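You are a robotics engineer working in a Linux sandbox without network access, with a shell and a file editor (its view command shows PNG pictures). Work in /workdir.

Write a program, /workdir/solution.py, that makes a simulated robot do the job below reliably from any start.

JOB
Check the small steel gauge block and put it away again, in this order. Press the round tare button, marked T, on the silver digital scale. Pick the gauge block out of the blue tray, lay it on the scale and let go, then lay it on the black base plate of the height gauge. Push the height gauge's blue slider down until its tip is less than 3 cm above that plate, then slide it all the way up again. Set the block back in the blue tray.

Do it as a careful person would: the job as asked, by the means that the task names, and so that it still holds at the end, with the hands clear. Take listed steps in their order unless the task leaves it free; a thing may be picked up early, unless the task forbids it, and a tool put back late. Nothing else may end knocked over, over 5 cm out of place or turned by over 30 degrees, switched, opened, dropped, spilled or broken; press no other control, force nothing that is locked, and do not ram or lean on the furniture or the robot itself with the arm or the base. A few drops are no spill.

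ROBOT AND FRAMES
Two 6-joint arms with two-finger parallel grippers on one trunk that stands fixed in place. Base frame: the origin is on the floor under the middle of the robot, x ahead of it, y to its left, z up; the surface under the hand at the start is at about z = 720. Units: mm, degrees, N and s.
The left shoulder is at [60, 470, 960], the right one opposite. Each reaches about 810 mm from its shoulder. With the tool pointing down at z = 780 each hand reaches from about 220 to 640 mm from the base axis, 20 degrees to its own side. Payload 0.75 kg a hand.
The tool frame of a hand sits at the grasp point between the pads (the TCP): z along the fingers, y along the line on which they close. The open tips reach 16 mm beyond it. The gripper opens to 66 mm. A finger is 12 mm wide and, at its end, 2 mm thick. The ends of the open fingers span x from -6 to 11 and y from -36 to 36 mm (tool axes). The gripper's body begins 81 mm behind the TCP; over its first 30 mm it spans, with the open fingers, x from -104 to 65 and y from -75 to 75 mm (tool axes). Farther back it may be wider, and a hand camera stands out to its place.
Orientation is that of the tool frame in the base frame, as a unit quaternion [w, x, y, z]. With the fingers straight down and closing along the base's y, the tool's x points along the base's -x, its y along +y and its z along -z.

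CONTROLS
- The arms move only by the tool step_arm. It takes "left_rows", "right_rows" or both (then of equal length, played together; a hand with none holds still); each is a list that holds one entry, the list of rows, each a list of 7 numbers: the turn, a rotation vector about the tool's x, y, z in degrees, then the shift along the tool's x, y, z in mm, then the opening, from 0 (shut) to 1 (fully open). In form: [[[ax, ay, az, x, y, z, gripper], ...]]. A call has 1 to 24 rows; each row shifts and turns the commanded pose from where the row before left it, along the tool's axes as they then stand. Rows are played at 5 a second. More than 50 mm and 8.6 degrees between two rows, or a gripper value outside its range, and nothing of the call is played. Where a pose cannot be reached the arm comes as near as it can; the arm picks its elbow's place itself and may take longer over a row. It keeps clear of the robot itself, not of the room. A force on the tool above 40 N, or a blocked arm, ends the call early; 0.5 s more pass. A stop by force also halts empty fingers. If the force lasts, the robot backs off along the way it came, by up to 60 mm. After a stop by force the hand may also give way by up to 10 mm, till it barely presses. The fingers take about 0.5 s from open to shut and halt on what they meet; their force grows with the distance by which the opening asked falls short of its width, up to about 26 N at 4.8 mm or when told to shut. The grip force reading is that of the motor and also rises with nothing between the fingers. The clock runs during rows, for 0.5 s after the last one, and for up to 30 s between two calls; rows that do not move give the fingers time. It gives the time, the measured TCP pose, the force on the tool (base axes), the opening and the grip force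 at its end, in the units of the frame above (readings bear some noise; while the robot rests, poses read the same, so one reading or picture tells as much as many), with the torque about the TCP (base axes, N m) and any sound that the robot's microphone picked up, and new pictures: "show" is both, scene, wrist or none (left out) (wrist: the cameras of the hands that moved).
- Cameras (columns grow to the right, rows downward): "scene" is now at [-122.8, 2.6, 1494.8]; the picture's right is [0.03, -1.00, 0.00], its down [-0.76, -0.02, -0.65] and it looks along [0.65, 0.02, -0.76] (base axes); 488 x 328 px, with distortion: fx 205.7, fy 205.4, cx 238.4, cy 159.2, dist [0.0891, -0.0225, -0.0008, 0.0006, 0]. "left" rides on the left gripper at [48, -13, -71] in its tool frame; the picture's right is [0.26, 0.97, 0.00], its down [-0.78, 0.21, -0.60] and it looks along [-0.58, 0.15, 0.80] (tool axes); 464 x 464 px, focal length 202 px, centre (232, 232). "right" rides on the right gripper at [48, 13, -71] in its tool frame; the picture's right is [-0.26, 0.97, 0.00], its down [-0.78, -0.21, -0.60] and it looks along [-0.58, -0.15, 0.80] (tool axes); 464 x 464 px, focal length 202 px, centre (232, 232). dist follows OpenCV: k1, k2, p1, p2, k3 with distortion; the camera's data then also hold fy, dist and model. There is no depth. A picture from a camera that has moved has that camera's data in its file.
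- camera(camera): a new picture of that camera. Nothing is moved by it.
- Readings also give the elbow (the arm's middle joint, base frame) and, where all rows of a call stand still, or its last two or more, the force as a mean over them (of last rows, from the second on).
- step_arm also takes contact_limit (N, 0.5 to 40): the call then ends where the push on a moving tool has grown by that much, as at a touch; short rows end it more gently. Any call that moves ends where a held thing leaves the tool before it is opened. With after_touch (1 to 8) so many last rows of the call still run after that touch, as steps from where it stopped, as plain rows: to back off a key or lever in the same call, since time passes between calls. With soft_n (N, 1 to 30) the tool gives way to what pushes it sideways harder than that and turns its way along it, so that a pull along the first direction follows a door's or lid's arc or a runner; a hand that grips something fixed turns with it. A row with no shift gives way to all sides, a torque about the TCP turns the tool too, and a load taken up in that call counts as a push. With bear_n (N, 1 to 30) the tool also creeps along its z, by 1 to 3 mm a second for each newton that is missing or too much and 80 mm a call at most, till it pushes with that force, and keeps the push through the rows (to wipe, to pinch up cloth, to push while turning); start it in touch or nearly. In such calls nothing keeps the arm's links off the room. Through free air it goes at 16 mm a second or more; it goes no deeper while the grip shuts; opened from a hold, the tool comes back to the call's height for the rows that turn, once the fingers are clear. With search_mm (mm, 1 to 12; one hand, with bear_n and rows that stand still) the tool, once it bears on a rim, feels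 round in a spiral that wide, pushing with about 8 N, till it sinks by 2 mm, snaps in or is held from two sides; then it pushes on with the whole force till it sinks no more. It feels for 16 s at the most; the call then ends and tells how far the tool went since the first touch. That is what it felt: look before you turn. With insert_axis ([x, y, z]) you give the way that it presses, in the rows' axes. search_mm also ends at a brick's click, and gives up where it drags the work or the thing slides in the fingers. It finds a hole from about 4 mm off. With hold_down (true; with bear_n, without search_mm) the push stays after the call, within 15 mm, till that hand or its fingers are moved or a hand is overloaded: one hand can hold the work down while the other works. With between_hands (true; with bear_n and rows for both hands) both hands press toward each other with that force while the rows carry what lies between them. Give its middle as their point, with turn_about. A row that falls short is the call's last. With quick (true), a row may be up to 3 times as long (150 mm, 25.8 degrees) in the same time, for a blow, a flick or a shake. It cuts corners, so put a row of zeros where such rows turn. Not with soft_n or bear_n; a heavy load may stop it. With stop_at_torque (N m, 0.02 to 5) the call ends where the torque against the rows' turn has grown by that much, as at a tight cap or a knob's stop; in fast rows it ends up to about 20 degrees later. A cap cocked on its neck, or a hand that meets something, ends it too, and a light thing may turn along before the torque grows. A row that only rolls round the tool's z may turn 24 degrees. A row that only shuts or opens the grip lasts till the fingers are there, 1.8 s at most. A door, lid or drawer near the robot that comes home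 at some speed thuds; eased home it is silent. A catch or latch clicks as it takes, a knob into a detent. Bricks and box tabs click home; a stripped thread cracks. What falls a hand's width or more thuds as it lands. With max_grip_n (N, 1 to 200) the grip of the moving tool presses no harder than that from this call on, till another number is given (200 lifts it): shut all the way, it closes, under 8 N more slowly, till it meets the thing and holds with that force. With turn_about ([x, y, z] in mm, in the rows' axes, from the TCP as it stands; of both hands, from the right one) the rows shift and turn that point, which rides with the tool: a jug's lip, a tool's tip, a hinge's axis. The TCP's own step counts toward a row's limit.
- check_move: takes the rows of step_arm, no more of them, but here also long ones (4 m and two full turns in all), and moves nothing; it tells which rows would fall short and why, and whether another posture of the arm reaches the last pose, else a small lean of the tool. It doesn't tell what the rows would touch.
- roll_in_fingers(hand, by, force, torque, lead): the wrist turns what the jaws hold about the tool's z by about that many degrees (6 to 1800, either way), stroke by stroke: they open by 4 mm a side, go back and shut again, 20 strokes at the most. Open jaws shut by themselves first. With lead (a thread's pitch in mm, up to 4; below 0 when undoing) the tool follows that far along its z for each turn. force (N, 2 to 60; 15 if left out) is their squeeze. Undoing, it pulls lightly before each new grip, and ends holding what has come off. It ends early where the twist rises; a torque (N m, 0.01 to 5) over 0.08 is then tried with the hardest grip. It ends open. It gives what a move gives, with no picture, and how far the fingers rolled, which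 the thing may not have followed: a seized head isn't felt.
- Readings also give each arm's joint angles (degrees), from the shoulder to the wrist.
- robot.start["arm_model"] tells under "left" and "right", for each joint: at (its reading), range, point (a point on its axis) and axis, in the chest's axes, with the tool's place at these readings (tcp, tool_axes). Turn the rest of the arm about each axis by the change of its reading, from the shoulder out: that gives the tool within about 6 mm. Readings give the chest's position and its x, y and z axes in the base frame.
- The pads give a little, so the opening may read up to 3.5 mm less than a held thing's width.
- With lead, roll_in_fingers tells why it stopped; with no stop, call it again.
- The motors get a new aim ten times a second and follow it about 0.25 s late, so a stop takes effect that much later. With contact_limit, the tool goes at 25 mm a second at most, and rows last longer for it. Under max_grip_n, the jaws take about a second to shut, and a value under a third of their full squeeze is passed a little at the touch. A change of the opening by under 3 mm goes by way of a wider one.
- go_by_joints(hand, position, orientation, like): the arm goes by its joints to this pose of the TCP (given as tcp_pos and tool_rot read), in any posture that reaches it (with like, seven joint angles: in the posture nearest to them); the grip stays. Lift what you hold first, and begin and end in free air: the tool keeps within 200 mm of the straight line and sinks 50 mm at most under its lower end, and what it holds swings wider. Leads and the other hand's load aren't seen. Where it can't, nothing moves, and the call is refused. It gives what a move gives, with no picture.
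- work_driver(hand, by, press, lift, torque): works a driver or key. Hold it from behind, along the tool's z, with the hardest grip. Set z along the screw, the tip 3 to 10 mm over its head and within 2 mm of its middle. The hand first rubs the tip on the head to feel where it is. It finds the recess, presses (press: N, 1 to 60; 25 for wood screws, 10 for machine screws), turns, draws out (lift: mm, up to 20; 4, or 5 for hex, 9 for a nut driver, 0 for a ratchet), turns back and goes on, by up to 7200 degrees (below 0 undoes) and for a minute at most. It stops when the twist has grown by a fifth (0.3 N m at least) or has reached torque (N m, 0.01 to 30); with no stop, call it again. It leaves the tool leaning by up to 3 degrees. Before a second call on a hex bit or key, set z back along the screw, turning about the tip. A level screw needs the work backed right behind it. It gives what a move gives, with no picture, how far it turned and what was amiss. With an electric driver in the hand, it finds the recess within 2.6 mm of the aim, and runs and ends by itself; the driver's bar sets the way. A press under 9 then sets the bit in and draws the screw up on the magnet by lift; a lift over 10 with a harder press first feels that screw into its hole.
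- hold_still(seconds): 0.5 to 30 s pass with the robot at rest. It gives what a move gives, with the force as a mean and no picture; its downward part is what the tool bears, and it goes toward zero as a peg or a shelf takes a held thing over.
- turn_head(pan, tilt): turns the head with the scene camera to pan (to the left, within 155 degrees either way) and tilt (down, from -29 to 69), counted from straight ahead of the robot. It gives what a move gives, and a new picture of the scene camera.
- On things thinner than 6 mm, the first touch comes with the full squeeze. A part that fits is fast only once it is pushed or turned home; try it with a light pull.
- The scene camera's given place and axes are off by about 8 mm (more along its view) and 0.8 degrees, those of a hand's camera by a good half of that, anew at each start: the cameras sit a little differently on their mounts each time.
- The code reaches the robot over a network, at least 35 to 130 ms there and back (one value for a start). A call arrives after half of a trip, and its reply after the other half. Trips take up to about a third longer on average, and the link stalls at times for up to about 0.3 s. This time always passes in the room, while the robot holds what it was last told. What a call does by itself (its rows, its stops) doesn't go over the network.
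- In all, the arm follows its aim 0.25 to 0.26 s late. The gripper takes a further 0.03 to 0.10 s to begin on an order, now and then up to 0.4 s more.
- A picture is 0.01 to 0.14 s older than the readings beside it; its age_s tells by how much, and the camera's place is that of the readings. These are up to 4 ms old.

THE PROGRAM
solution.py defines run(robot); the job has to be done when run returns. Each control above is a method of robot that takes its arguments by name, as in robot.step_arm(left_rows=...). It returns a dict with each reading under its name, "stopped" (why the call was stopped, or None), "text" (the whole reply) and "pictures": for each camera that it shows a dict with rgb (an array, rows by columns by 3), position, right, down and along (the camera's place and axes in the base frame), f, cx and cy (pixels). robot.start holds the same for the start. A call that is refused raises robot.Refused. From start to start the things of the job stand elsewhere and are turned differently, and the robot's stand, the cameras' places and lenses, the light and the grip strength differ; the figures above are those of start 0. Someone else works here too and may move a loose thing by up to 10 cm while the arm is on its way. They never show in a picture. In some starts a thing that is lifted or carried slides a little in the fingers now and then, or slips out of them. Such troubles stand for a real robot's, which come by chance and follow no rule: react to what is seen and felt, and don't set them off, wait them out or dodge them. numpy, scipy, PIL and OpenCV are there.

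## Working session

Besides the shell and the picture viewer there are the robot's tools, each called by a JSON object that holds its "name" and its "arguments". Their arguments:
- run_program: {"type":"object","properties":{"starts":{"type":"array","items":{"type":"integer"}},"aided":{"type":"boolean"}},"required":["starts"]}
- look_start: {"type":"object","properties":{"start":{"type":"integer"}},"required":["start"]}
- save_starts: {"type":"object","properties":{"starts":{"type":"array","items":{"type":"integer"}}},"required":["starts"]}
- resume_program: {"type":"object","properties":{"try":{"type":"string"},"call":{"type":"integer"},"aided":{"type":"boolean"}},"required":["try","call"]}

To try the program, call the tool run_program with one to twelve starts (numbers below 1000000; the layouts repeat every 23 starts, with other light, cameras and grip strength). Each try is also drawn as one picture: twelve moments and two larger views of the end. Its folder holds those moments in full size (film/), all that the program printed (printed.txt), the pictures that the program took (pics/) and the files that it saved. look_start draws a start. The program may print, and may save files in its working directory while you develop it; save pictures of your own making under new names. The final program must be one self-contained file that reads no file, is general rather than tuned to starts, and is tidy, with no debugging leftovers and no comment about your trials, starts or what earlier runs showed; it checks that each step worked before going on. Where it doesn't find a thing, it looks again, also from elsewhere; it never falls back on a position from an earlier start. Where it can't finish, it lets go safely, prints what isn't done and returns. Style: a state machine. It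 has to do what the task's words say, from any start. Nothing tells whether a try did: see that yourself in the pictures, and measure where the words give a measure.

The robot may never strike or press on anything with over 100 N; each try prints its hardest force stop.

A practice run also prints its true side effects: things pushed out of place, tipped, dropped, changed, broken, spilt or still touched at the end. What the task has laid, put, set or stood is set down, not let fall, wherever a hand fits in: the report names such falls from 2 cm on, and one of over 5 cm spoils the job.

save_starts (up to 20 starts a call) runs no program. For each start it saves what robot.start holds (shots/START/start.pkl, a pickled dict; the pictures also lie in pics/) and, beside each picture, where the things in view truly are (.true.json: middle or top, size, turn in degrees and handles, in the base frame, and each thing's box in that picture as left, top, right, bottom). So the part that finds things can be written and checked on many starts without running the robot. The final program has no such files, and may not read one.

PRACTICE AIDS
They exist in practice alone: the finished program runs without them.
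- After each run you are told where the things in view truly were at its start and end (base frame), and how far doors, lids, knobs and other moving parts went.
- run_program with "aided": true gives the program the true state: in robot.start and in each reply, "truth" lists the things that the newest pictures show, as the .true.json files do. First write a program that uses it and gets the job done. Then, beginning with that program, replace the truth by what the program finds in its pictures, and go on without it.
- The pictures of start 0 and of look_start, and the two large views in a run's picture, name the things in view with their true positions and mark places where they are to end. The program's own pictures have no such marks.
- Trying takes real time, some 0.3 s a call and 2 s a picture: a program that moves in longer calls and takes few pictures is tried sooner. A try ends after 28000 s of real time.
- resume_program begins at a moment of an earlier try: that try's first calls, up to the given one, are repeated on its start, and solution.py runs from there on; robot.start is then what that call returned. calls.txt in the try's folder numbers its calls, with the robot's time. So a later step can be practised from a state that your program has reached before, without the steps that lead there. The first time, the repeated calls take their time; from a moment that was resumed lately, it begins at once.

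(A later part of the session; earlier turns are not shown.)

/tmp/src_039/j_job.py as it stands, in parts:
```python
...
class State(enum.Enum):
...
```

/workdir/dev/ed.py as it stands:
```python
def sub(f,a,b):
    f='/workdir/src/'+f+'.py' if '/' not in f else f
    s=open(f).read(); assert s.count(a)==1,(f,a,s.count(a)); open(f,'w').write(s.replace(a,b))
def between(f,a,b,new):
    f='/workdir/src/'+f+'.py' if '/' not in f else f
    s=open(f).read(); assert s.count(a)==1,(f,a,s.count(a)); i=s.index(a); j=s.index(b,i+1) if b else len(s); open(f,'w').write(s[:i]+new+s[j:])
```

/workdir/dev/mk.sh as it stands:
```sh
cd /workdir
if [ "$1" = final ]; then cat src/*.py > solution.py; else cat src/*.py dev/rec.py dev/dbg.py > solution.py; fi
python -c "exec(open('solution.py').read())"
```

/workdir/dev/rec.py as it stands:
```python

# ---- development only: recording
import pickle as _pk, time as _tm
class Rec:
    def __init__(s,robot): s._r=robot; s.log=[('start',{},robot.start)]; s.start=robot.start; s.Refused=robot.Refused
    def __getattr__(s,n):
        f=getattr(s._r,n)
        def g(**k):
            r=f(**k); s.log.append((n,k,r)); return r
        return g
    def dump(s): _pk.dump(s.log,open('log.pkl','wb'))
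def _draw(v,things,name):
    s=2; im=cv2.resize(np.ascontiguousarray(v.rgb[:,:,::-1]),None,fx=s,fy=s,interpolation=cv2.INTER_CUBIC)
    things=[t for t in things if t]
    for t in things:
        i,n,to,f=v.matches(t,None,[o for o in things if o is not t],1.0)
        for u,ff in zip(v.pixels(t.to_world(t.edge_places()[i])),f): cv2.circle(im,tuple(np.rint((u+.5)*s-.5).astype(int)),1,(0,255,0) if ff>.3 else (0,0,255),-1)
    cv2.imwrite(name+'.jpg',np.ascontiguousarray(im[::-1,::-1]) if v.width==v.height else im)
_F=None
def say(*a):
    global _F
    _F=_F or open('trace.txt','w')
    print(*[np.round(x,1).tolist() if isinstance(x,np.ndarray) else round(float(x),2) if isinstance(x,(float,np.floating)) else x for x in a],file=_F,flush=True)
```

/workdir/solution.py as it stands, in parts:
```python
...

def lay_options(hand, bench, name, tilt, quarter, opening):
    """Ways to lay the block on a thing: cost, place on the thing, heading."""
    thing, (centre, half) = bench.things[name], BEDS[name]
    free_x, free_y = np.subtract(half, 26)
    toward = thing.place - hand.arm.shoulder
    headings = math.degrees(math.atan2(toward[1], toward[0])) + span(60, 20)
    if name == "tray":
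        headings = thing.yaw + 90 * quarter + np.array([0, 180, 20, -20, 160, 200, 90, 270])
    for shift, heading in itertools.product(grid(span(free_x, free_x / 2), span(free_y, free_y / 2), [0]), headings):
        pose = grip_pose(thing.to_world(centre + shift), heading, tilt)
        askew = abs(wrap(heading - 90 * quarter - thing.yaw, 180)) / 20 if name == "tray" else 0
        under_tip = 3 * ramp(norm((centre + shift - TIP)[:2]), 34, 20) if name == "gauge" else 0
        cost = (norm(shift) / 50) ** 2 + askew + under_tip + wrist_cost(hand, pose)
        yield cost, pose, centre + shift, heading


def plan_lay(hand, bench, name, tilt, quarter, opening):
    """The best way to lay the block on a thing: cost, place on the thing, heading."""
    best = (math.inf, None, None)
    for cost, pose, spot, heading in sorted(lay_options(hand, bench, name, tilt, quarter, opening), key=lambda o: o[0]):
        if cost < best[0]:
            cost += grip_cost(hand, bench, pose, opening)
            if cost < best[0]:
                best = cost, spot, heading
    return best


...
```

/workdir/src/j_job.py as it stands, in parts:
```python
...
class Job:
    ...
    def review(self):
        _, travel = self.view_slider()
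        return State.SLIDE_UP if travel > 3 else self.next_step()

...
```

```bash
cd /workdir; cat runs/041_start171/trace.txt | awk '/== pick 6/{f=1} f' | cut -c1-170 | head -90; for d in runs/039_* runs/041_*; do echo -n "$(basename $d) "; grep -v '^   #' $d/trace.txt | awk '/== review/{f=1} f' | grep 'sl OK' | head -1 | awk '{printf "%s ", $10}'; grep -v '^   #' $d/trace.txt | awk '/== pick 6/{exit} 1' | grep 'sl OK' | tail -1 | awk '{print "after lift", $10}'; done
```

```text
== pick 6 call 121
  carry 3.78 left 20 2 44.0
   #122 l 222.8 14 [265.9, 423.5, 904.0] miss [1.6, -2.6, -0.2] F [11.1, -7.8, 0.2] w 65.9 0.0 j -20.3
   #123 l 223.7 0 [265.7, 423.6, 903.9] miss  F [10.3, -7.0, -1.1] w 65.9 0.1 j -20.3
  31sv OK gauge 0.56 0.64 [323.4, 519.5, 720.0] 43.83 -0.45 lv [0.2, 0.1, 4.0]  0.9s
  32fb OK 0 0.65 0.75 [295.4, 460.7, 760.0] -128.26 0.0 lv [0.1, 0.2, 1.3] gauge 0.3s
   #124 l 226.6 4 [297.4, 459.3, 835.0] miss [1.8, -1.7, 5.0] F [2.2, -2.9, 7.9] w 43.9 0.0 j -6.5
   #125 l 227.4 0 [297.2, 459.4, 834.8] miss  F [1.3, -2.5, 8.4] w 43.9 0.0 j -6.4
  33fb OK 0 0.67 0.75 [296.2, 462.0, 760.0] -128.74 0.0 lv [-0.0, 0.2, 0.6] gauge 0.5s
   #126 l 229.2 2 [298.2, 461.4, 797.8] miss [1.8, -0.8, -0.3] F [2.3, -4.0, 7.0] w 43.9 0.0 j 3.3
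   #127 l 230.0 0 [297.9, 461.5, 797.6] miss  F [4.3, -2.6, 5.5] w 43.9 0.0 j 3.3
  34fb FAIL lv [-0.0, 0.2, 0.6] gauge 8.0s
!! the block was not where it had been
== recover 6 call 127
   #128 l 239.1 1 [288.5, 464.2, 811.3] miss [-9.4, 2.7, -8.7] F [-3.0, 1.2, -12.4] w 43.9 0.1 j -1.0
== pick 6 call 128
== seek_block 6 call 128
   #129 l 240.9 4 [282.7, 454.3, 907.9] miss [-0.4, -0.1, -1.6] F [-0.7, -2.2, -12.4] w 43.9 0.1 j -21.9
   #130 l 243.0 0 [283.4, 453.9, 908.6] miss  F [-0.7, 0.3, 1.2] w 66.1 0.0 j -21.9
   #131 l 243.8 0 [283.3, 453.9, 908.5] miss  F [-1.1, 0.7, 1.4] w 66.1 0.0 j -21.9
  35sv OK gauge 0.58 0.59 [322.1, 519.6, 720.0] 44.15 -1.37 lv [-0.4, 0.3, 5.1]  1.1s
  36sb OK 0 0.58 0.75 [280.6, 553.1, 760.0] 80.43 0.0 lv [-0.4, 0.3, 5.1] gauge 10.1s
  carry 17.33 left 42 0 34.0
   #132 l 258.9 9 [267.0, 464.8, 883.8] miss [1.6, 1.9, 5.0] F [-8.6, 7.5, 0.3] w 66.1 0.1 j -3.2
   #133 l 259.7 0 [267.3, 464.6, 883.8] miss  F [-8.2, 8.7, 0.8] w 66.1 0.1 j -3.1
  37sv OK gauge 0.53 0.28 [323.6, 518.9, 720.0] 44.42 0.59 lv [0.9, -0.6, 2.5]  1.3s
  38fb OK 0 0.7 0.75 [281.2, 550.6, 760.0] 79.72 0.0 lv [0.8, -0.6, 1.0] gauge 0.3s
   #134 l 263.0 4 [285.9, 537.8, 832.5] miss [5.5, -8.3, 2.3] F [-1.9, -13.4, 8.6] w 33.3 0.1 j 4.4
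   #135 l 264.0 1 [281.0, 549.2, 830.9] miss [0.6, 3.1, 0.7] F [4.0, -1.0, 5.9] w 33.8 0.1 j 4.6
   #136 l 265.0 1 [279.9, 549.2, 830.3] miss [-0.5, 3.1, 0.1] F [3.6, 0.1, 4.8] w 33.8 0.1 j 4.6
   #137 l 266.0 1 [278.3, 546.1, 829.4] miss [-2.1, -0.0, -0.8] F [-0.1, 1.5, 2.3] w 33.8 0.0 j 4.6
   #138 l 266.8 0 [278.2, 546.1, 829.4] miss  F [0.6, 2.0, 3.7] w 33.8 0.1 j 4.6
  39fb OK 0 0.67 0.58 [281.2, 552.2, 760.0] 79.93 0.0 lv [0.6, -0.5, 1.4] gauge 0.8s
   #139 l 268.9 2 [279.3, 547.6, 798.8] miss [-1.1, -0.1, 0.6] F [-5.0, -0.4, 7.2] w 33.8 0.1 j 13.7
   #140 l 269.7 0 [279.5, 547.5, 798.7] miss  F [-4.1, -1.5, 7.0] w 33.8 0.0 j 13.7
  40fb OK 0 0.62 0.53 [281.3, 551.1, 760.0] 80.5 0.0 lv [0.5, -0.5, 2.1] gauge 6.1s
   #141 l 276.9 1 [279.7, 548.0, 793.4] miss [-0.8, 1.4, 0.0] F [-3.6, 2.2, 7.6] w 33.8 0.0 j 15.5
   #142 l 277.9 1 [279.1, 546.9, 787.6] miss [-1.4, 0.3, -0.2] F [-10.0, 1.2, 6.9] w 33.8 0.1 j 17.1
   #143 l 278.9 1 [280.4, 546.4, 784.5] miss [-0.1, -0.2, -0.4] F [-8.6, 1.7, 7.7] w 33.8 0.0 j 18.0
   #144 l 279.9 1 [280.2, 546.7, 782.3] miss [-0.3, 0.1, 0.3] F [-7.5, 1.8, 7.5] w 33.8 0.0 j 18.7
  sink None miss [-0.3, 0.1, 0.1]
   #145 l 281.5 0 [282.7, 545.5, 782.2] miss  F [-2.4, 1.2, 7.6] w 18.9 30.7 j 18.9
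   #146 l 282.9 3 [281.6, 545.1, 812.2] miss [-1.1, -0.4, -5.0] F [6.1, -0.3, -11.6] w 0.0 23.9 j 10.5
!! the block slipped out of the fingers
== recover 6 call 146
== pick 6 call 146
== seek_block 6 call 146
   #147 l 286.0 49 [280.4, 546.2, 814.6] miss [31.6, -61.4, -40.4] F [-5.4, 1.0, 6.0] w 0.0 24.2 j 9.8 stopped in row 1 (left hand): the held thing left the tool; the com
!! the left arm was stopped: stopped in row 1 (left hand): the held thing left the tool; the commanded pose is now the measured one
!! the left arm was stopped: stopped in row 1 (left hand): the held thing left the tool; the commanded pose is now the measured one
== recover 6 call 147
== pick 6 call 147
== seek_block 6 call 147
   #148 l 287.8 4 [251.1, 490.1, 852.5] miss [2.3, -1.5, -2.5] F [13.2, -3.4, -8.0] w 0.0 22.8 j -15.4
   #149 l 290.5 0 [251.0, 489.9, 852.5] miss  F [0.9, 0.2, 0.0] w 65.9 0.0 j -15.4
   #150 l 291.3 0 [251.0, 490.0, 852.5] miss  F [0.6, -1.1, -1.1] w 65.9 0.0 j -15.4
  41sv OK gauge 0.57 0.29 [324.6, 520.2, 720.0] 44.31 4.0 lv [-0.1, -0.1, 4.3]  0.7s
  42sb OK 0 0.58 0.75 [280.5, 547.9, 760.0] 82.38 0.0 lv [-0.1, -0.1, 4.3] gauge 6.9s
  carry 17.28 left 42 0 34.0
   #151 l 301.4 4 [264.5, 460.1, 880.0] miss [-3.8, 2.9, 1.1] F [-8.2, 8.3, 0.8] w 65.9 0.1 j -1.7
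   #152 l 302.2 0 [264.5, 460.2, 880.1] miss  F [-7.8, 8.5, 0.5] w 65.9 0.1 j -1.6
  43sv OK gauge 0.53 0.27 [324.2, 519.7, 720.0] 44.77 5.87 lv [0.9, -0.4, 3.0]  1.1s
  44fb OK 0 0.7 0.57 [279.3, 546.5, 760.0] 84.04 0.0 lv [0.7, -0.3, 1.4] gauge 0.4s
   #153 l 305.4 4 [285.0, 535.4, 831.5] miss [6.2, -6.5, 1.3] F [-0.4, -10.0, 8.3] w 33.7 0.0 j 5.8
   #154 l 306.4 1 [279.6, 543.4, 830.1] miss [0.8, 1.5, -0.1] F [4.0, -3.2, 6.3] w 34.1 0.0 j 6.1
   #155 l 307.2 0 [279.3, 543.8, 830.1] miss  F [4.4, -2.3, 5.0] w 34.1 0.1 j 6.1
  45fb OK 0 0.73 0.75 [279.4, 547.7, 760.0] 85.0 0.0 lv [0.5, -0.3, 1.9] gauge 0.7s
   #156 l 309.1 2 [275.9, 545.6, 798.6] miss [-3.1, 2.5, 0.4] F [0.2, -0.2, 6.6] w 34.1 0.0 j 15.0
   #157 l 310.2 1 [275.8, 544.5, 797.6] miss [-3.2, 1.4, -0.6] F [-6.8, 3.7, 7.0] w 34.1 0.1 j 15.0
   #158 l 311.2 1 [277.7, 543.1, 796.9] miss [-1.3, -0.0, -1.3] F [-7.4, 1.8, 4.0] w 34.1 0.0 j 15.0
   #159 l 312.0 0 [278.0, 542.9, 796.8] miss  F [-7.4, 0.2, 4.3] w 34.1 0.1 j 15.0
  46fb OK 0 0.61 0.51 [279.6, 548.9, 760.0] 85.32 0.0 lv [0.7, -0.4, 2.4] gauge 0.4s
   #160 l 313.4 1 [279.4, 543.4, 793.0] miss [0.2, -1.0, 1.7] F [-10.0, 0.7, 7.9] w 34.1 0.2 j 16.4
   #161 l 314.4 1 [279.7, 544.7, 787.6] miss [0.5, 0.3, -0.0] F [-8.4, 0.6, 7.2] w 34.1 0.1 j 17.8
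   #162 l 315.4 1 [279.6, 545.1, 784.6] miss [0.4, 0.7, -0.3] F [-7.6, -0.8, 8.3] w 34.1 0.1 j 18.4
   #163 l 316.4 1 [278.7, 545.4, 782.1] miss [-0.5, 1.0, 0.0] F [-9.0, 2.8, 7.8] w 34.1 0.1 j 19.2
  sink None miss [-0.5, 1.0, -0.1]
   #164 l 318.0 0 [278.9, 545.1, 781.8] miss  F [-8.6, 6.0, 9.0] w 18.9 30.2 j 19.3
   #165 l 319.4 3 [278.5, 544.3, 810.6] miss [-0.4, -0.8, -6.2] F [2.3, 1.3, -12.4] w 18.9 30.4 j 11.7
== lay 6 call 165
   #168 l 334.3 53 [268.7, 323.8, 871.4] miss [2.1, -1.2, 5.6] F [-0.9, -0.9, 3.5] w 18.9 30.5 j 10.0
   #169 l 335.1 0 [268.5, 323.9, 871.3] miss  F [-1.8, -1.6, 2.6] w 18.9 30.0 j 10.0
  47sv OK tray 0.64 0.36 [258.4, 313.5, 720.0] 42.84 0.0 lv [0.2, 0.0, 1.5]  0.6s
   #170 l 337.3 4 [232.0, 288.0, 799.6] miss [2.6, 1.3, 1.8] F [5.5, 0.5, 5.8] w 18.9 29.8 j 20.4
   #171 l 338.1 0 [231.4, 288.1, 798.9] miss  F [3.3, 0.5, 5.2] w 18.9 29.9 j 20.5
  48tr OK tray 0.63 0.25 [258.3, 310.1, 720.0] 42.82 0.0 lv [0.4, 0.1, 1.9]  0.5s
   #172 l 339.9 2 [222.6, 284.2, 759.5] miss [-6.7, 0.9, -0.4] F [-7.8, 4.6, 8.6] w 18.9 30.5 j 29.0
   #173 l 340.9 1 [228.9, 282.2, 759.5] miss [-0.4, -1.1, -0.4] F [-10.7, 2.3, 6.8] w 18.9 30.3 j 29.0
   #174 l 341.9 1 [229.0, 283.6, 753.6] miss [-0.3, 0.3, 0.1] F [-8.4, 0.8, 8.0] w 18.9 30.2 j 30.2
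   #175 l 342.9 1 [230.5, 283.2, 750.6] miss [1.2, -0.1, 0.9] F [-8.5, 4.3, 9.1] w 18.9 30.1 j 31.0
039_start106 -0.71 after lift -0.01
039_start108 -0.58 after lift -0.25
039_start129 -0.25 after lift 0.75
039_start131 0.05 after lift -0.2
039_start143 0.07 after lift 1.06
039_start151 -0.57 after lift 0.2
039_start152 -0.57 after lift 0.02
039_start154 -0.58 after lift -0.63
041_start160 -0.46 after lift -0.79
041_start161 -0.24 after lift 0.66
041_start162 -1.06 after lift 0.29
041_start163 1.16 after lift 1.55
041_start164 0.25 after lift -0.3
041_start165 -0.57 after lift -1.03
041_start166 0.09 after lift -0.19
041_start167 -0.42 after lift -0.73
041_start168 -0.81 after lift -0.7
041_start169 1.93 after lift 0.44
041_start170 0.11 after lift -0.41
041_start171 8.36 after lift -0.2
```

```bash
cd /workdir; python - <<'EOF'
import sys; sys.path.insert(0,'dev')
from ed import *
sub('j_job','return State.SLIDE_UP if travel > 3 else','return State.SLIDE_UP if travel > 1.5 else')
EOF
sh dev/mk.sh
```

```text
(no output)
```

{"name": "run_program", "arguments": {"starts": [172,173,174,175,176,177,178,179,180,181,182,183]}}

```text
start 172: the program ran to its end; ended at 312 s after 173 calls; force stops 0; side effects: none; picture: runs/042_start172/film.png
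truly, at the start (base frame, mm): digital scale tare button middle [434.0, -33.0, 739.0], slid to -0.0 (shut 0.0, open 2.0); gauge block middle [400.0, 202.0, 728.0], turned -90.0 degrees; digital scale pan top [538.0, 22.0, 738.0], turned -90.0 degrees; height gauge plate top [568.0, 302.0, 760.0], turned -90.0 degrees; gauge slider middle [655.0, 299.0, 908.0], slid to 1.5 (shut 0.0, open 90.0); parts tray top [400.0, 202.0, 724.0], turned 0.0 degrees; parts tray middle [400.0, 202.0, 737.0], turned 0.0 degrees; digital scale middle [520.0, 22.0, 729.0], turned -90.0 degrees; height gauge middle [595.0, 302.0, 858.0], turned -90.0 degrees
truly, at the end (base frame, mm): gauge block middle [404.0, 201.0, 728.0], turned -90.0 degrees; digital scale pan top [538.0, 22.0, 738.0], turned -90.0 degrees; height gauge plate top [568.0, 302.0, 760.0], turned -90.0 degrees; gauge slider middle [655.0, 299.0, 909.0], slid to 0.0 (shut 0.0, open 90.0); parts tray top [400.0, 202.0, 724.0], turned 0.0 degrees
truly, parts that move: digital scale tare button slides from 0 (shut) to 2 (open) mm: -0 at the start, -0 to 2 on the way, -0 at the end; gauge slider slides from 0 (shut) to 90 (open) mm: 1.5 at the start, -0 to 76.4 on the way, 0 at the end
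The job is done.

start 173: the program ran to its end; ended at 351 s after 180 calls; force stops 0; side effects: none; picture: runs/042_start173/film.png
truly, at the start (base frame, mm): digital scale tare button middle [434.0, 65.0, 739.0], slid to -0.0 (shut 0.0, open 2.0); gauge block middle [400.0, 300.0, 728.0], turned -90.0 degrees; digital scale pan top [538.0, 120.0, 738.0], turned -90.0 degrees; height gauge plate top [568.0, 400.0, 760.0], turned -90.0 degrees; gauge slider middle [655.0, 397.0, 908.0], slid to 1.5 (shut 0.0, open 90.0); parts tray top [400.0, 300.0, 724.0], turned 0.0 degrees; parts tray middle [400.0, 300.0, 737.0], turned 0.0 degrees
truly, at the end (base frame, mm): gauge block middle [398.0, 298.0, 728.0], turned -90.0 degrees; digital scale pan top [538.0, 120.0, 738.0], turned -90.0 degrees; height gauge plate top [568.0, 400.0, 760.0], turned -90.0 degrees; gauge slider middle [655.0, 397.0, 909.0], slid to 0.1 (shut 0.0, open 90.0); parts tray top [400.0, 300.0, 724.0], turned 0.0 degrees; parts tray middle [400.0, 300.0, 737.0], turned 0.0 degrees
truly, parts that move: digital scale tare button slides from 0 (shut) to 2 (open) mm: -0 at the start, -0 to 2 on the way, -0 at the end; gauge slider slides from 0 (shut) to 90 (open) mm: 1.5 at the start, -0 to 71.1 on the way, 0.1 at the end
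Could not pick up the block: the block slipped out of the fingers.
The job is done.

start 174: the program ran to its end; ended at 301 s after 168 calls; force stops 0; side effects: none; picture: runs/042_start174/film.png
truly, at the start (base frame, mm): digital scale tare button middle [384.0, 94.0, 739.0], slid to -0.0 (shut 0.0, open 2.0); gauge block middle [350.0, 329.0, 728.0], turned -90.0 degrees; digital scale pan top [488.0, 149.0, 738.0], turned -90.0 degrees; height gauge plate top [518.0, 429.0, 760.0], turned -90.0 degrees; gauge slider middle [605.0, 426.0, 908.0], slid to 1.5 (shut 0.0, open 90.0); parts tray top [350.0, 329.0, 724.0], turned 0.0 degrees; parts tray middle [350.0, 329.0, 737.0], turned 0.0 degrees
truly, at the end (base frame, mm): gauge block middle [358.0, 329.0, 728.0], turned 91.0 degrees; digital scale pan top [488.0, 149.0, 738.0], turned -90.0 degrees; height gauge plate top [518.0, 429.0, 760.0], turned -90.0 degrees; gauge slider middle [605.0, 426.0, 909.0], slid to 0.2 (shut 0.0, open 90.0); parts tray top [350.0, 329.0, 724.0], turned 0.0 degrees; parts tray middle [350.0, 329.0, 737.0], turned 0.0 degrees; height gauge middle [545.0, 429.0, 858.0], turned -90.0 degrees
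truly, parts that move: digital scale tare button slides from 0 (shut) to 2 (open) mm: -0 at the start, -0 to 2 on the way, -0 at the end; gauge slider slides from 0 (shut) to 90 (open) mm: 1.5 at the start, -0 to 80.3 on the way, 0.2 at the end
The job is done.

start 175: the program ran to its end; ended at 295 s after 166 calls; force stops 0; side effects: none; picture: runs/042_start175/film.png
truly, at the start (base frame, mm): digital scale tare button middle [245.0, -156.0, 739.0], slid to -0.0 (shut 0.0, open 2.0); gauge block middle [387.0, 34.0, 728.0], turned -135.0 degrees; digital scale pan top [358.0, -191.0, 738.0], turned -135.0 degrees; height gauge plate top [577.0, -14.0, 760.0], turned -135.0 degrees; gauge slider middle [636.0, -78.0, 908.0], slid to 1.5 (shut 0.0, open 90.0); parts tray top [387.0, 34.0, 724.0], turned -45.0 degrees; digital scale middle [345.0, -178.0, 729.0], turned -135.0 degrees; parts tray middle [387.0, 34.0, 737.0], turned -45.0 degrees; aluminium blank middle [398.0, -380.0, 732.0], turned -132.0 degrees; chip brush middle [575.0, -238.0, 728.0], turned -129.0 degrees
truly, at the end (base frame, mm): digital scale tare button middle [245.0, -157.0, 739.0], slid to -0.0 (shut 0.0, open 2.0); gauge block middle [387.0, 36.0, 728.0], turned -42.0 degrees; digital scale pan top [357.0, -191.0, 738.0], turned -135.0 degrees; height gauge plate top [577.0, -14.0, 760.0], turned -135.0 degrees; gauge slider middle [637.0, -78.0, 909.0], slid to 0.1 (shut 0.0, open 90.0); parts tray top [387.0, 33.0, 724.0], turned -45.0 degrees; milled part middle [317.0, -546.0, 732.0], turned -139.0 degrees; aluminium blank middle [398.0, -380.0, 732.0], turned -132.0 degrees
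truly, parts that move: digital scale tare button slides from 0 (shut) to 2 (open) mm: -0 at the start, -0 to 2 on the way, -0 at the end; gauge slider slides from 0 (shut) to 90 (open) mm: 1.5 at the start, -0 to 78.2 on the way, 0.1 at the end
The job is done.

start 176: the program ran to its end; ended at 304 s after 171 calls; force stops 0; side effects: none; picture: runs/042_start176/film.png
truly, at the start (base frame, mm): digital scale tare button middle [384.0, -34.0, 739.0], slid to -0.0 (shut 0.0, open 2.0); gauge block middle [350.0, 201.0, 728.0], turned -90.0 degrees; digital scale pan top [488.0, 21.0, 738.0], turned -90.0 degrees; height gauge plate top [518.0, 301.0, 760.0], turned -90.0 degrees; gauge slider middle [605.0, 298.0, 908.0], slid to 1.5 (shut 0.0, open 90.0); parts tray top [350.0, 201.0, 724.0], turned 0.0 degrees; parts tray middle [350.0, 201.0, 737.0], turned 0.0 degrees; height gauge middle [545.0, 301.0, 858.0], turned -90.0 degrees; wiping cloth middle [555.0, 530.0, 730.0], turned -87.0 degrees
truly, at the end (base frame, mm): digital scale tare button middle [384.0, -34.0, 739.0], slid to -0.0 (shut 0.0, open 2.0); gauge block middle [356.0, 198.0, 728.0], turned -91.0 degrees; digital scale pan top [488.0, 21.0, 738.0], turned -90.0 degrees; height gauge plate top [518.0, 301.0, 760.0], turned -90.0 degrees; gauge slider middle [605.0, 298.0, 909.0], slid to 0.1 (shut 0.0, open 90.0); parts tray top [350.0, 201.0, 724.0], turned 0.0 degrees; wiping cloth middle [555.0, 530.0, 730.0], turned -87.0 degrees
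truly, parts that move: digital scale tare button slides from 0 (shut) to 2 (open) mm: -0 at the start, -0 to 2 on the way, -0 at the end; gauge slider slides from 0 (shut) to 90 (open) mm: 1.5 at the start, -0 to 76.7 on the way, 0.1 at the end
The job is done.

start 177: the program ran to its end; ended at 328 s after 174 calls; force stops 0; side effects: none; picture: runs/042_start177/film.png
truly, at the start (base frame, mm): digital scale tare button middle [250.0, -151.0, 739.0], slid to -0.0 (shut 0.0, open 2.0); gauge block middle [392.0, 39.0, 728.0], turned -135.0 degrees; digital scale pan top [363.0, -186.0, 738.0], turned -135.0 degrees; height gauge plate top [582.0, -9.0, 760.0], turned -135.0 degrees; gauge slider middle [641.0, -73.0, 908.0], slid to 1.5 (shut 0.0, open 90.0); parts tray top [392.0, 39.0, 724.0], turned -45.0 degrees; digital scale middle [350.0, -173.0, 729.0], turned -135.0 degrees; parts tray middle [392.0, 39.0, 737.0], turned -45.0 degrees; aluminium blank middle [403.0, -375.0, 732.0], turned -132.0 degrees; chip brush middle [580.0, -233.0, 728.0], turned -129.0 degrees
truly, at the end (base frame, mm): gauge block middle [389.0, 36.0, 728.0], turned -134.0 degrees; digital scale pan top [363.0, -186.0, 738.0], turned -135.0 degrees; height gauge plate top [582.0, -9.0, 760.0], turned -135.0 degrees; gauge slider middle [641.0, -73.0, 909.0], slid to 0.1 (shut 0.0, open 90.0); parts tray top [393.0, 39.0, 724.0], turned -45.0 degrees; milled part middle [322.0, -541.0, 732.0], turned -139.0 degrees; aluminium blank middle [403.0, -375.0, 732.0], turned -132.0 degrees
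truly, parts that move: digital scale tare button slides from 0 (shut) to 2 (open) mm: -0 at the start, -0 to 2 on the way, -0 at the end; gauge slider slides from 0 (shut) to 90 (open) mm: 1.5 at the start, -0 to 77.8 on the way, 0.1 at the end
The job is done.

start 178: the program ran to its end; ended at 307 s after 164 calls; force stops 0; side effects: none; picture: runs/042_start178/film.png
truly, at the start (base frame, mm): digital scale tare button middle [334.0, -166.0, 739.0], slid to -0.0 (shut 0.0, open 2.0); gauge block middle [300.0, 69.0, 728.0], turned -90.0 degrees; digital scale pan top [438.0, -111.0, 738.0], turned -90.0 degrees; height gauge plate top [468.0, 169.0, 760.0], turned -90.0 degrees; gauge slider middle [555.0, 166.0, 908.0], slid to 1.5 (shut 0.0, open 90.0); parts tray top [300.0, 69.0, 724.0], turned 0.0 degrees; parts tray middle [300.0, 69.0, 737.0], turned 0.0 degrees; digital scale middle [420.0, -111.0, 729.0], turned -90.0 degrees; height gauge middle [495.0, 169.0, 858.0], turned -90.0 degrees
truly, at the end (base frame, mm): digital scale tare button middle [334.0, -166.0, 739.0], slid to -0.0 (shut 0.0, open 2.0); gauge block middle [294.0, 70.0, 728.0], turned -91.0 degrees; digital scale pan top [438.0, -111.0, 738.0], turned -90.0 degrees; height gauge plate top [472.0, 173.0, 760.0], turned -87.0 degrees; gauge slider middle [559.0, 175.0, 909.0], slid to 0.1 (shut 0.0, open 90.0); parts tray top [300.0, 69.0, 724.0], turned 0.0 degrees; wiping cloth middle [505.0, 580.0, 730.0], turned -87.0 degrees
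truly, parts that move: digital scale tare button slides from 0 (shut) to 2 (open) mm: -0 at the start, -0 to 2 on the way, -0 at the end; gauge slider slides from 0 (shut) to 90 (open) mm: 1.5 at the start, -0 to 76 on the way, 0.1 at the end
The job is done.

start 179: the program ran to its end; ended at 430 s after 217 calls; force stops 0; side effects: none; picture: runs/042_start179/film.png
truly, at the start (base frame, mm): digital scale tare button middle [384.0, -141.0, 739.0], slid to -0.0 (shut 0.0, open 2.0); gauge block middle [350.0, 94.0, 728.0], turned -90.0 degrees; digital scale pan top [488.0, -86.0, 738.0], turned -90.0 degrees; height gauge plate top [518.0, 194.0, 760.0], turned -90.0 degrees; gauge slider middle [605.0, 191.0, 908.0], slid to 1.5 (shut 0.0, open 90.0); parts tray top [350.0, 94.0, 724.0], turned 0.0 degrees; parts tray middle [350.0, 94.0, 737.0], turned 0.0 degrees; digital scale middle [470.0, -86.0, 729.0], turned -90.0 degrees; height gauge middle [545.0, 194.0, 858.0], turned -90.0 degrees
truly, at the end (base frame, mm): digital scale tare button middle [384.0, -141.0, 739.0], slid to -0.0 (shut 0.0, open 2.0); gauge block middle [331.0, 93.0, 728.0], turned -91.0 degrees; digital scale pan top [488.0, -86.0, 738.0], turned -90.0 degrees; height gauge plate top [518.0, 194.0, 760.0], turned -90.0 degrees; gauge slider middle [605.0, 191.0, 909.0], slid to 0.1 (shut 0.0, open 90.0); parts tray top [350.0, 94.0, 724.0], turned 0.0 degrees; wiping cloth middle [555.0, 530.0, 730.0], turned -87.0 degrees
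truly, parts that move: digital scale tare button slides from 0 (shut) to 2 (open) mm: -0 at the start, -0 to 2 on the way, -0 at the end; gauge slider slides from 0 (shut) to 90 (open) mm: 1.5 at the start, -0 to 73.7 on the way, 0.1 at the end
Could not pick up the block: the block has moved.
Could not slide the slider up: the slider is still 3 mm down.
The job is done.

start 180: the program ran to its end; ended at 345 s after 184 calls; force stops 0; side effects: none; picture: runs/042_start180/film.png
truly, at the start (base frame, mm): digital scale tare button middle [384.0, 35.0, 739.0], slid to -0.0 (shut 0.0, open 2.0); gauge block middle [350.0, 270.0, 728.0], turned -90.0 degrees; digital scale pan top [488.0, 90.0, 738.0], turned -90.0 degrees; height gauge plate top [518.0, 370.0, 760.0], turned -90.0 degrees; gauge slider middle [605.0, 367.0, 908.0], slid to 1.5 (shut 0.0, open 90.0); parts tray top [350.0, 270.0, 724.0], turned 0.0 degrees; parts tray middle [350.0, 270.0, 737.0], turned 0.0 degrees
truly, at the end (base frame, mm): gauge block middle [387.0, 271.0, 728.0], turned -89.0 degrees; digital scale pan top [488.0, 90.0, 738.0], turned -90.0 degrees; height gauge plate top [519.0, 371.0, 760.0], turned -89.0 degrees; gauge slider middle [607.0, 370.0, 909.0], slid to 0.1 (shut 0.0, open 90.0); parts tray top [350.0, 270.0, 724.0], turned 0.0 degrees; parts tray middle [350.0, 270.0, 737.0], turned 0.0 degrees; height gauge middle [546.0, 372.0, 858.0], turned -89.0 degrees
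truly, parts that move: digital scale tare button slides from 0 (shut) to 2 (open) mm: -0 at the start, -0 to 2 on the way, -0 at the end; gauge slider slides from 0 (shut) to 90 (open) mm: 1.5 at the start, -0 to 74.5 on the way, 0.1 at the end
Could not pick up the block: the block has moved.
Could not pick up the block: the gauge was not where it had been.
The job is done.

start 181: the program ran to its end; ended at 332 s after 174 calls; force stops 0; side effects: none; picture: runs/042_start181/film.png
truly, at the start (base frame, mm): digital scale tare button middle [324.0, -35.0, 739.0], slid to -0.0 (shut 0.0, open 2.0); gauge block middle [290.0, 200.0, 728.0], turned -90.0 degrees; digital scale pan top [428.0, 20.0, 738.0], turned -90.0 degrees; height gauge plate top [458.0, 300.0, 760.0], turned -90.0 degrees; gauge slider middle [545.0, 297.0, 908.0], slid to 1.5 (shut 0.0, open 90.0); parts tray top [290.0, 200.0, 724.0], turned 0.0 degrees; digital scale middle [410.0, 20.0, 729.0], turned -90.0 degrees; parts tray middle [290.0, 200.0, 737.0], turned 0.0 degrees
truly, at the end (base frame, mm): gauge block middle [299.0, 198.0, 728.0], turned -90.0 degrees; digital scale pan top [428.0, 20.0, 738.0], turned -90.0 degrees; height gauge plate top [458.0, 300.0, 760.0], turned -90.0 degrees; gauge slider middle [545.0, 297.0, 909.0], slid to 0.0 (shut 0.0, open 90.0); parts tray top [290.0, 200.0, 724.0], turned 0.0 degrees; height gauge middle [485.0, 300.0, 858.0], turned -90.0 degrees
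truly, parts that move: digital scale tare button slides from 0 (shut) to 2 (open) mm: -0 at the start, -0 to 2 on the way, -0 at the end; gauge slider slides from 0 (shut) to 90 (open) mm: 1.5 at the start, -0 to 77.4 on the way, 0 at the end
Could not pick up the block: the block was not where it had been.
The job is done.

start 182: the program ran to its end; ended at 306 s after 167 calls; force stops 0; side effects: none; picture: runs/042_start182/film.png
truly, at the start (base frame, mm): digital scale tare button middle [375.0, -35.0, 739.0], slid to -0.0 (shut 0.0, open 2.0); gauge block middle [341.0, 200.0, 728.0], turned -90.0 degrees; digital scale pan top [479.0, 20.0, 738.0], turned -90.0 degrees; height gauge plate top [509.0, 300.0, 760.0], turned -90.0 degrees; gauge slider middle [596.0, 297.0, 908.0], slid to 1.5 (shut 0.0, open 90.0); parts tray top [341.0, 200.0, 724.0], turned 0.0 degrees; parts tray middle [341.0, 200.0, 737.0], turned 0.0 degrees; digital scale middle [461.0, 20.0, 729.0], turned -90.0 degrees; height gauge middle [536.0, 300.0, 858.0], turned -90.0 degrees
truly, at the end (base frame, mm): gauge block middle [343.0, 199.0, 728.0], turned -90.0 degrees; digital scale pan top [479.0, 20.0, 738.0], turned -90.0 degrees; height gauge plate top [509.0, 300.0, 760.0], turned -90.0 degrees; gauge slider middle [596.0, 297.0, 909.0], slid to 0.1 (shut 0.0, open 90.0); parts tray top [340.0, 200.0, 724.0], turned 0.0 degrees; wiping cloth middle [505.0, 580.0, 730.0], turned -87.0 degrees; height gauge middle [536.0, 300.0, 858.0], turned -90.0 degrees
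truly, parts that move: digital scale tare button slides from 0 (shut) to 2 (open) mm: -0 at the start, -0 to 2 on the way, -0 at the end; gauge slider slides from 0 (shut) to 90 (open) mm: 1.5 at the start, -0 to 75.2 on the way, 0.1 at the end
The job is done.

start 183: the program ran to its end; ended at 367 s after 186 calls; force stops 0; side effects: none; picture: runs/042_start183/film.png
truly, at the start (base frame, mm): digital scale tare button middle [334.0, -85.0, 739.0], slid to -0.0 (shut 0.0, open 2.0); gauge block middle [300.0, 150.0, 728.0], turned -90.0 degrees; digital scale pan top [438.0, -30.0, 738.0], turned -90.0 degrees; height gauge plate top [468.0, 250.0, 760.0], turned -90.0 degrees; gauge slider middle [555.0, 247.0, 908.0], slid to 1.5 (shut 0.0, open 90.0); parts tray top [300.0, 150.0, 724.0], turned 0.0 degrees; digital scale middle [420.0, -30.0, 729.0], turned -90.0 degrees; parts tray middle [300.0, 150.0, 737.0], turned 0.0 degrees; height gauge middle [495.0, 250.0, 858.0], turned -90.0 degrees
truly, at the end (base frame, mm): digital scale tare button middle [334.0, -85.0, 739.0], slid to -0.0 (shut 0.0, open 2.0); gauge block middle [339.0, 149.0, 728.0], turned 87.0 degrees; digital scale pan top [438.0, -30.0, 738.0], turned -90.0 degrees; height gauge plate top [468.0, 250.0, 760.0], turned -90.0 degrees; gauge slider middle [555.0, 247.0, 909.0], slid to 0.1 (shut 0.0, open 90.0); parts tray top [300.0, 150.0, 724.0], turned 0.0 degrees; wiping cloth middle [555.0, 530.0, 730.0], turned -87.0 degrees
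truly, parts that move: digital scale tare button slides from 0 (shut) to 2 (open) mm: -0 at the start, -0 to 2 on the way, -0 at the end; gauge slider slides from 0 (shut) to 90 (open) mm: 1.5 at the start, -0 to 73.5 on the way, 0.1 at the end
Could not lay the block down: the block slipped out of the fingers.
The job is done.
```

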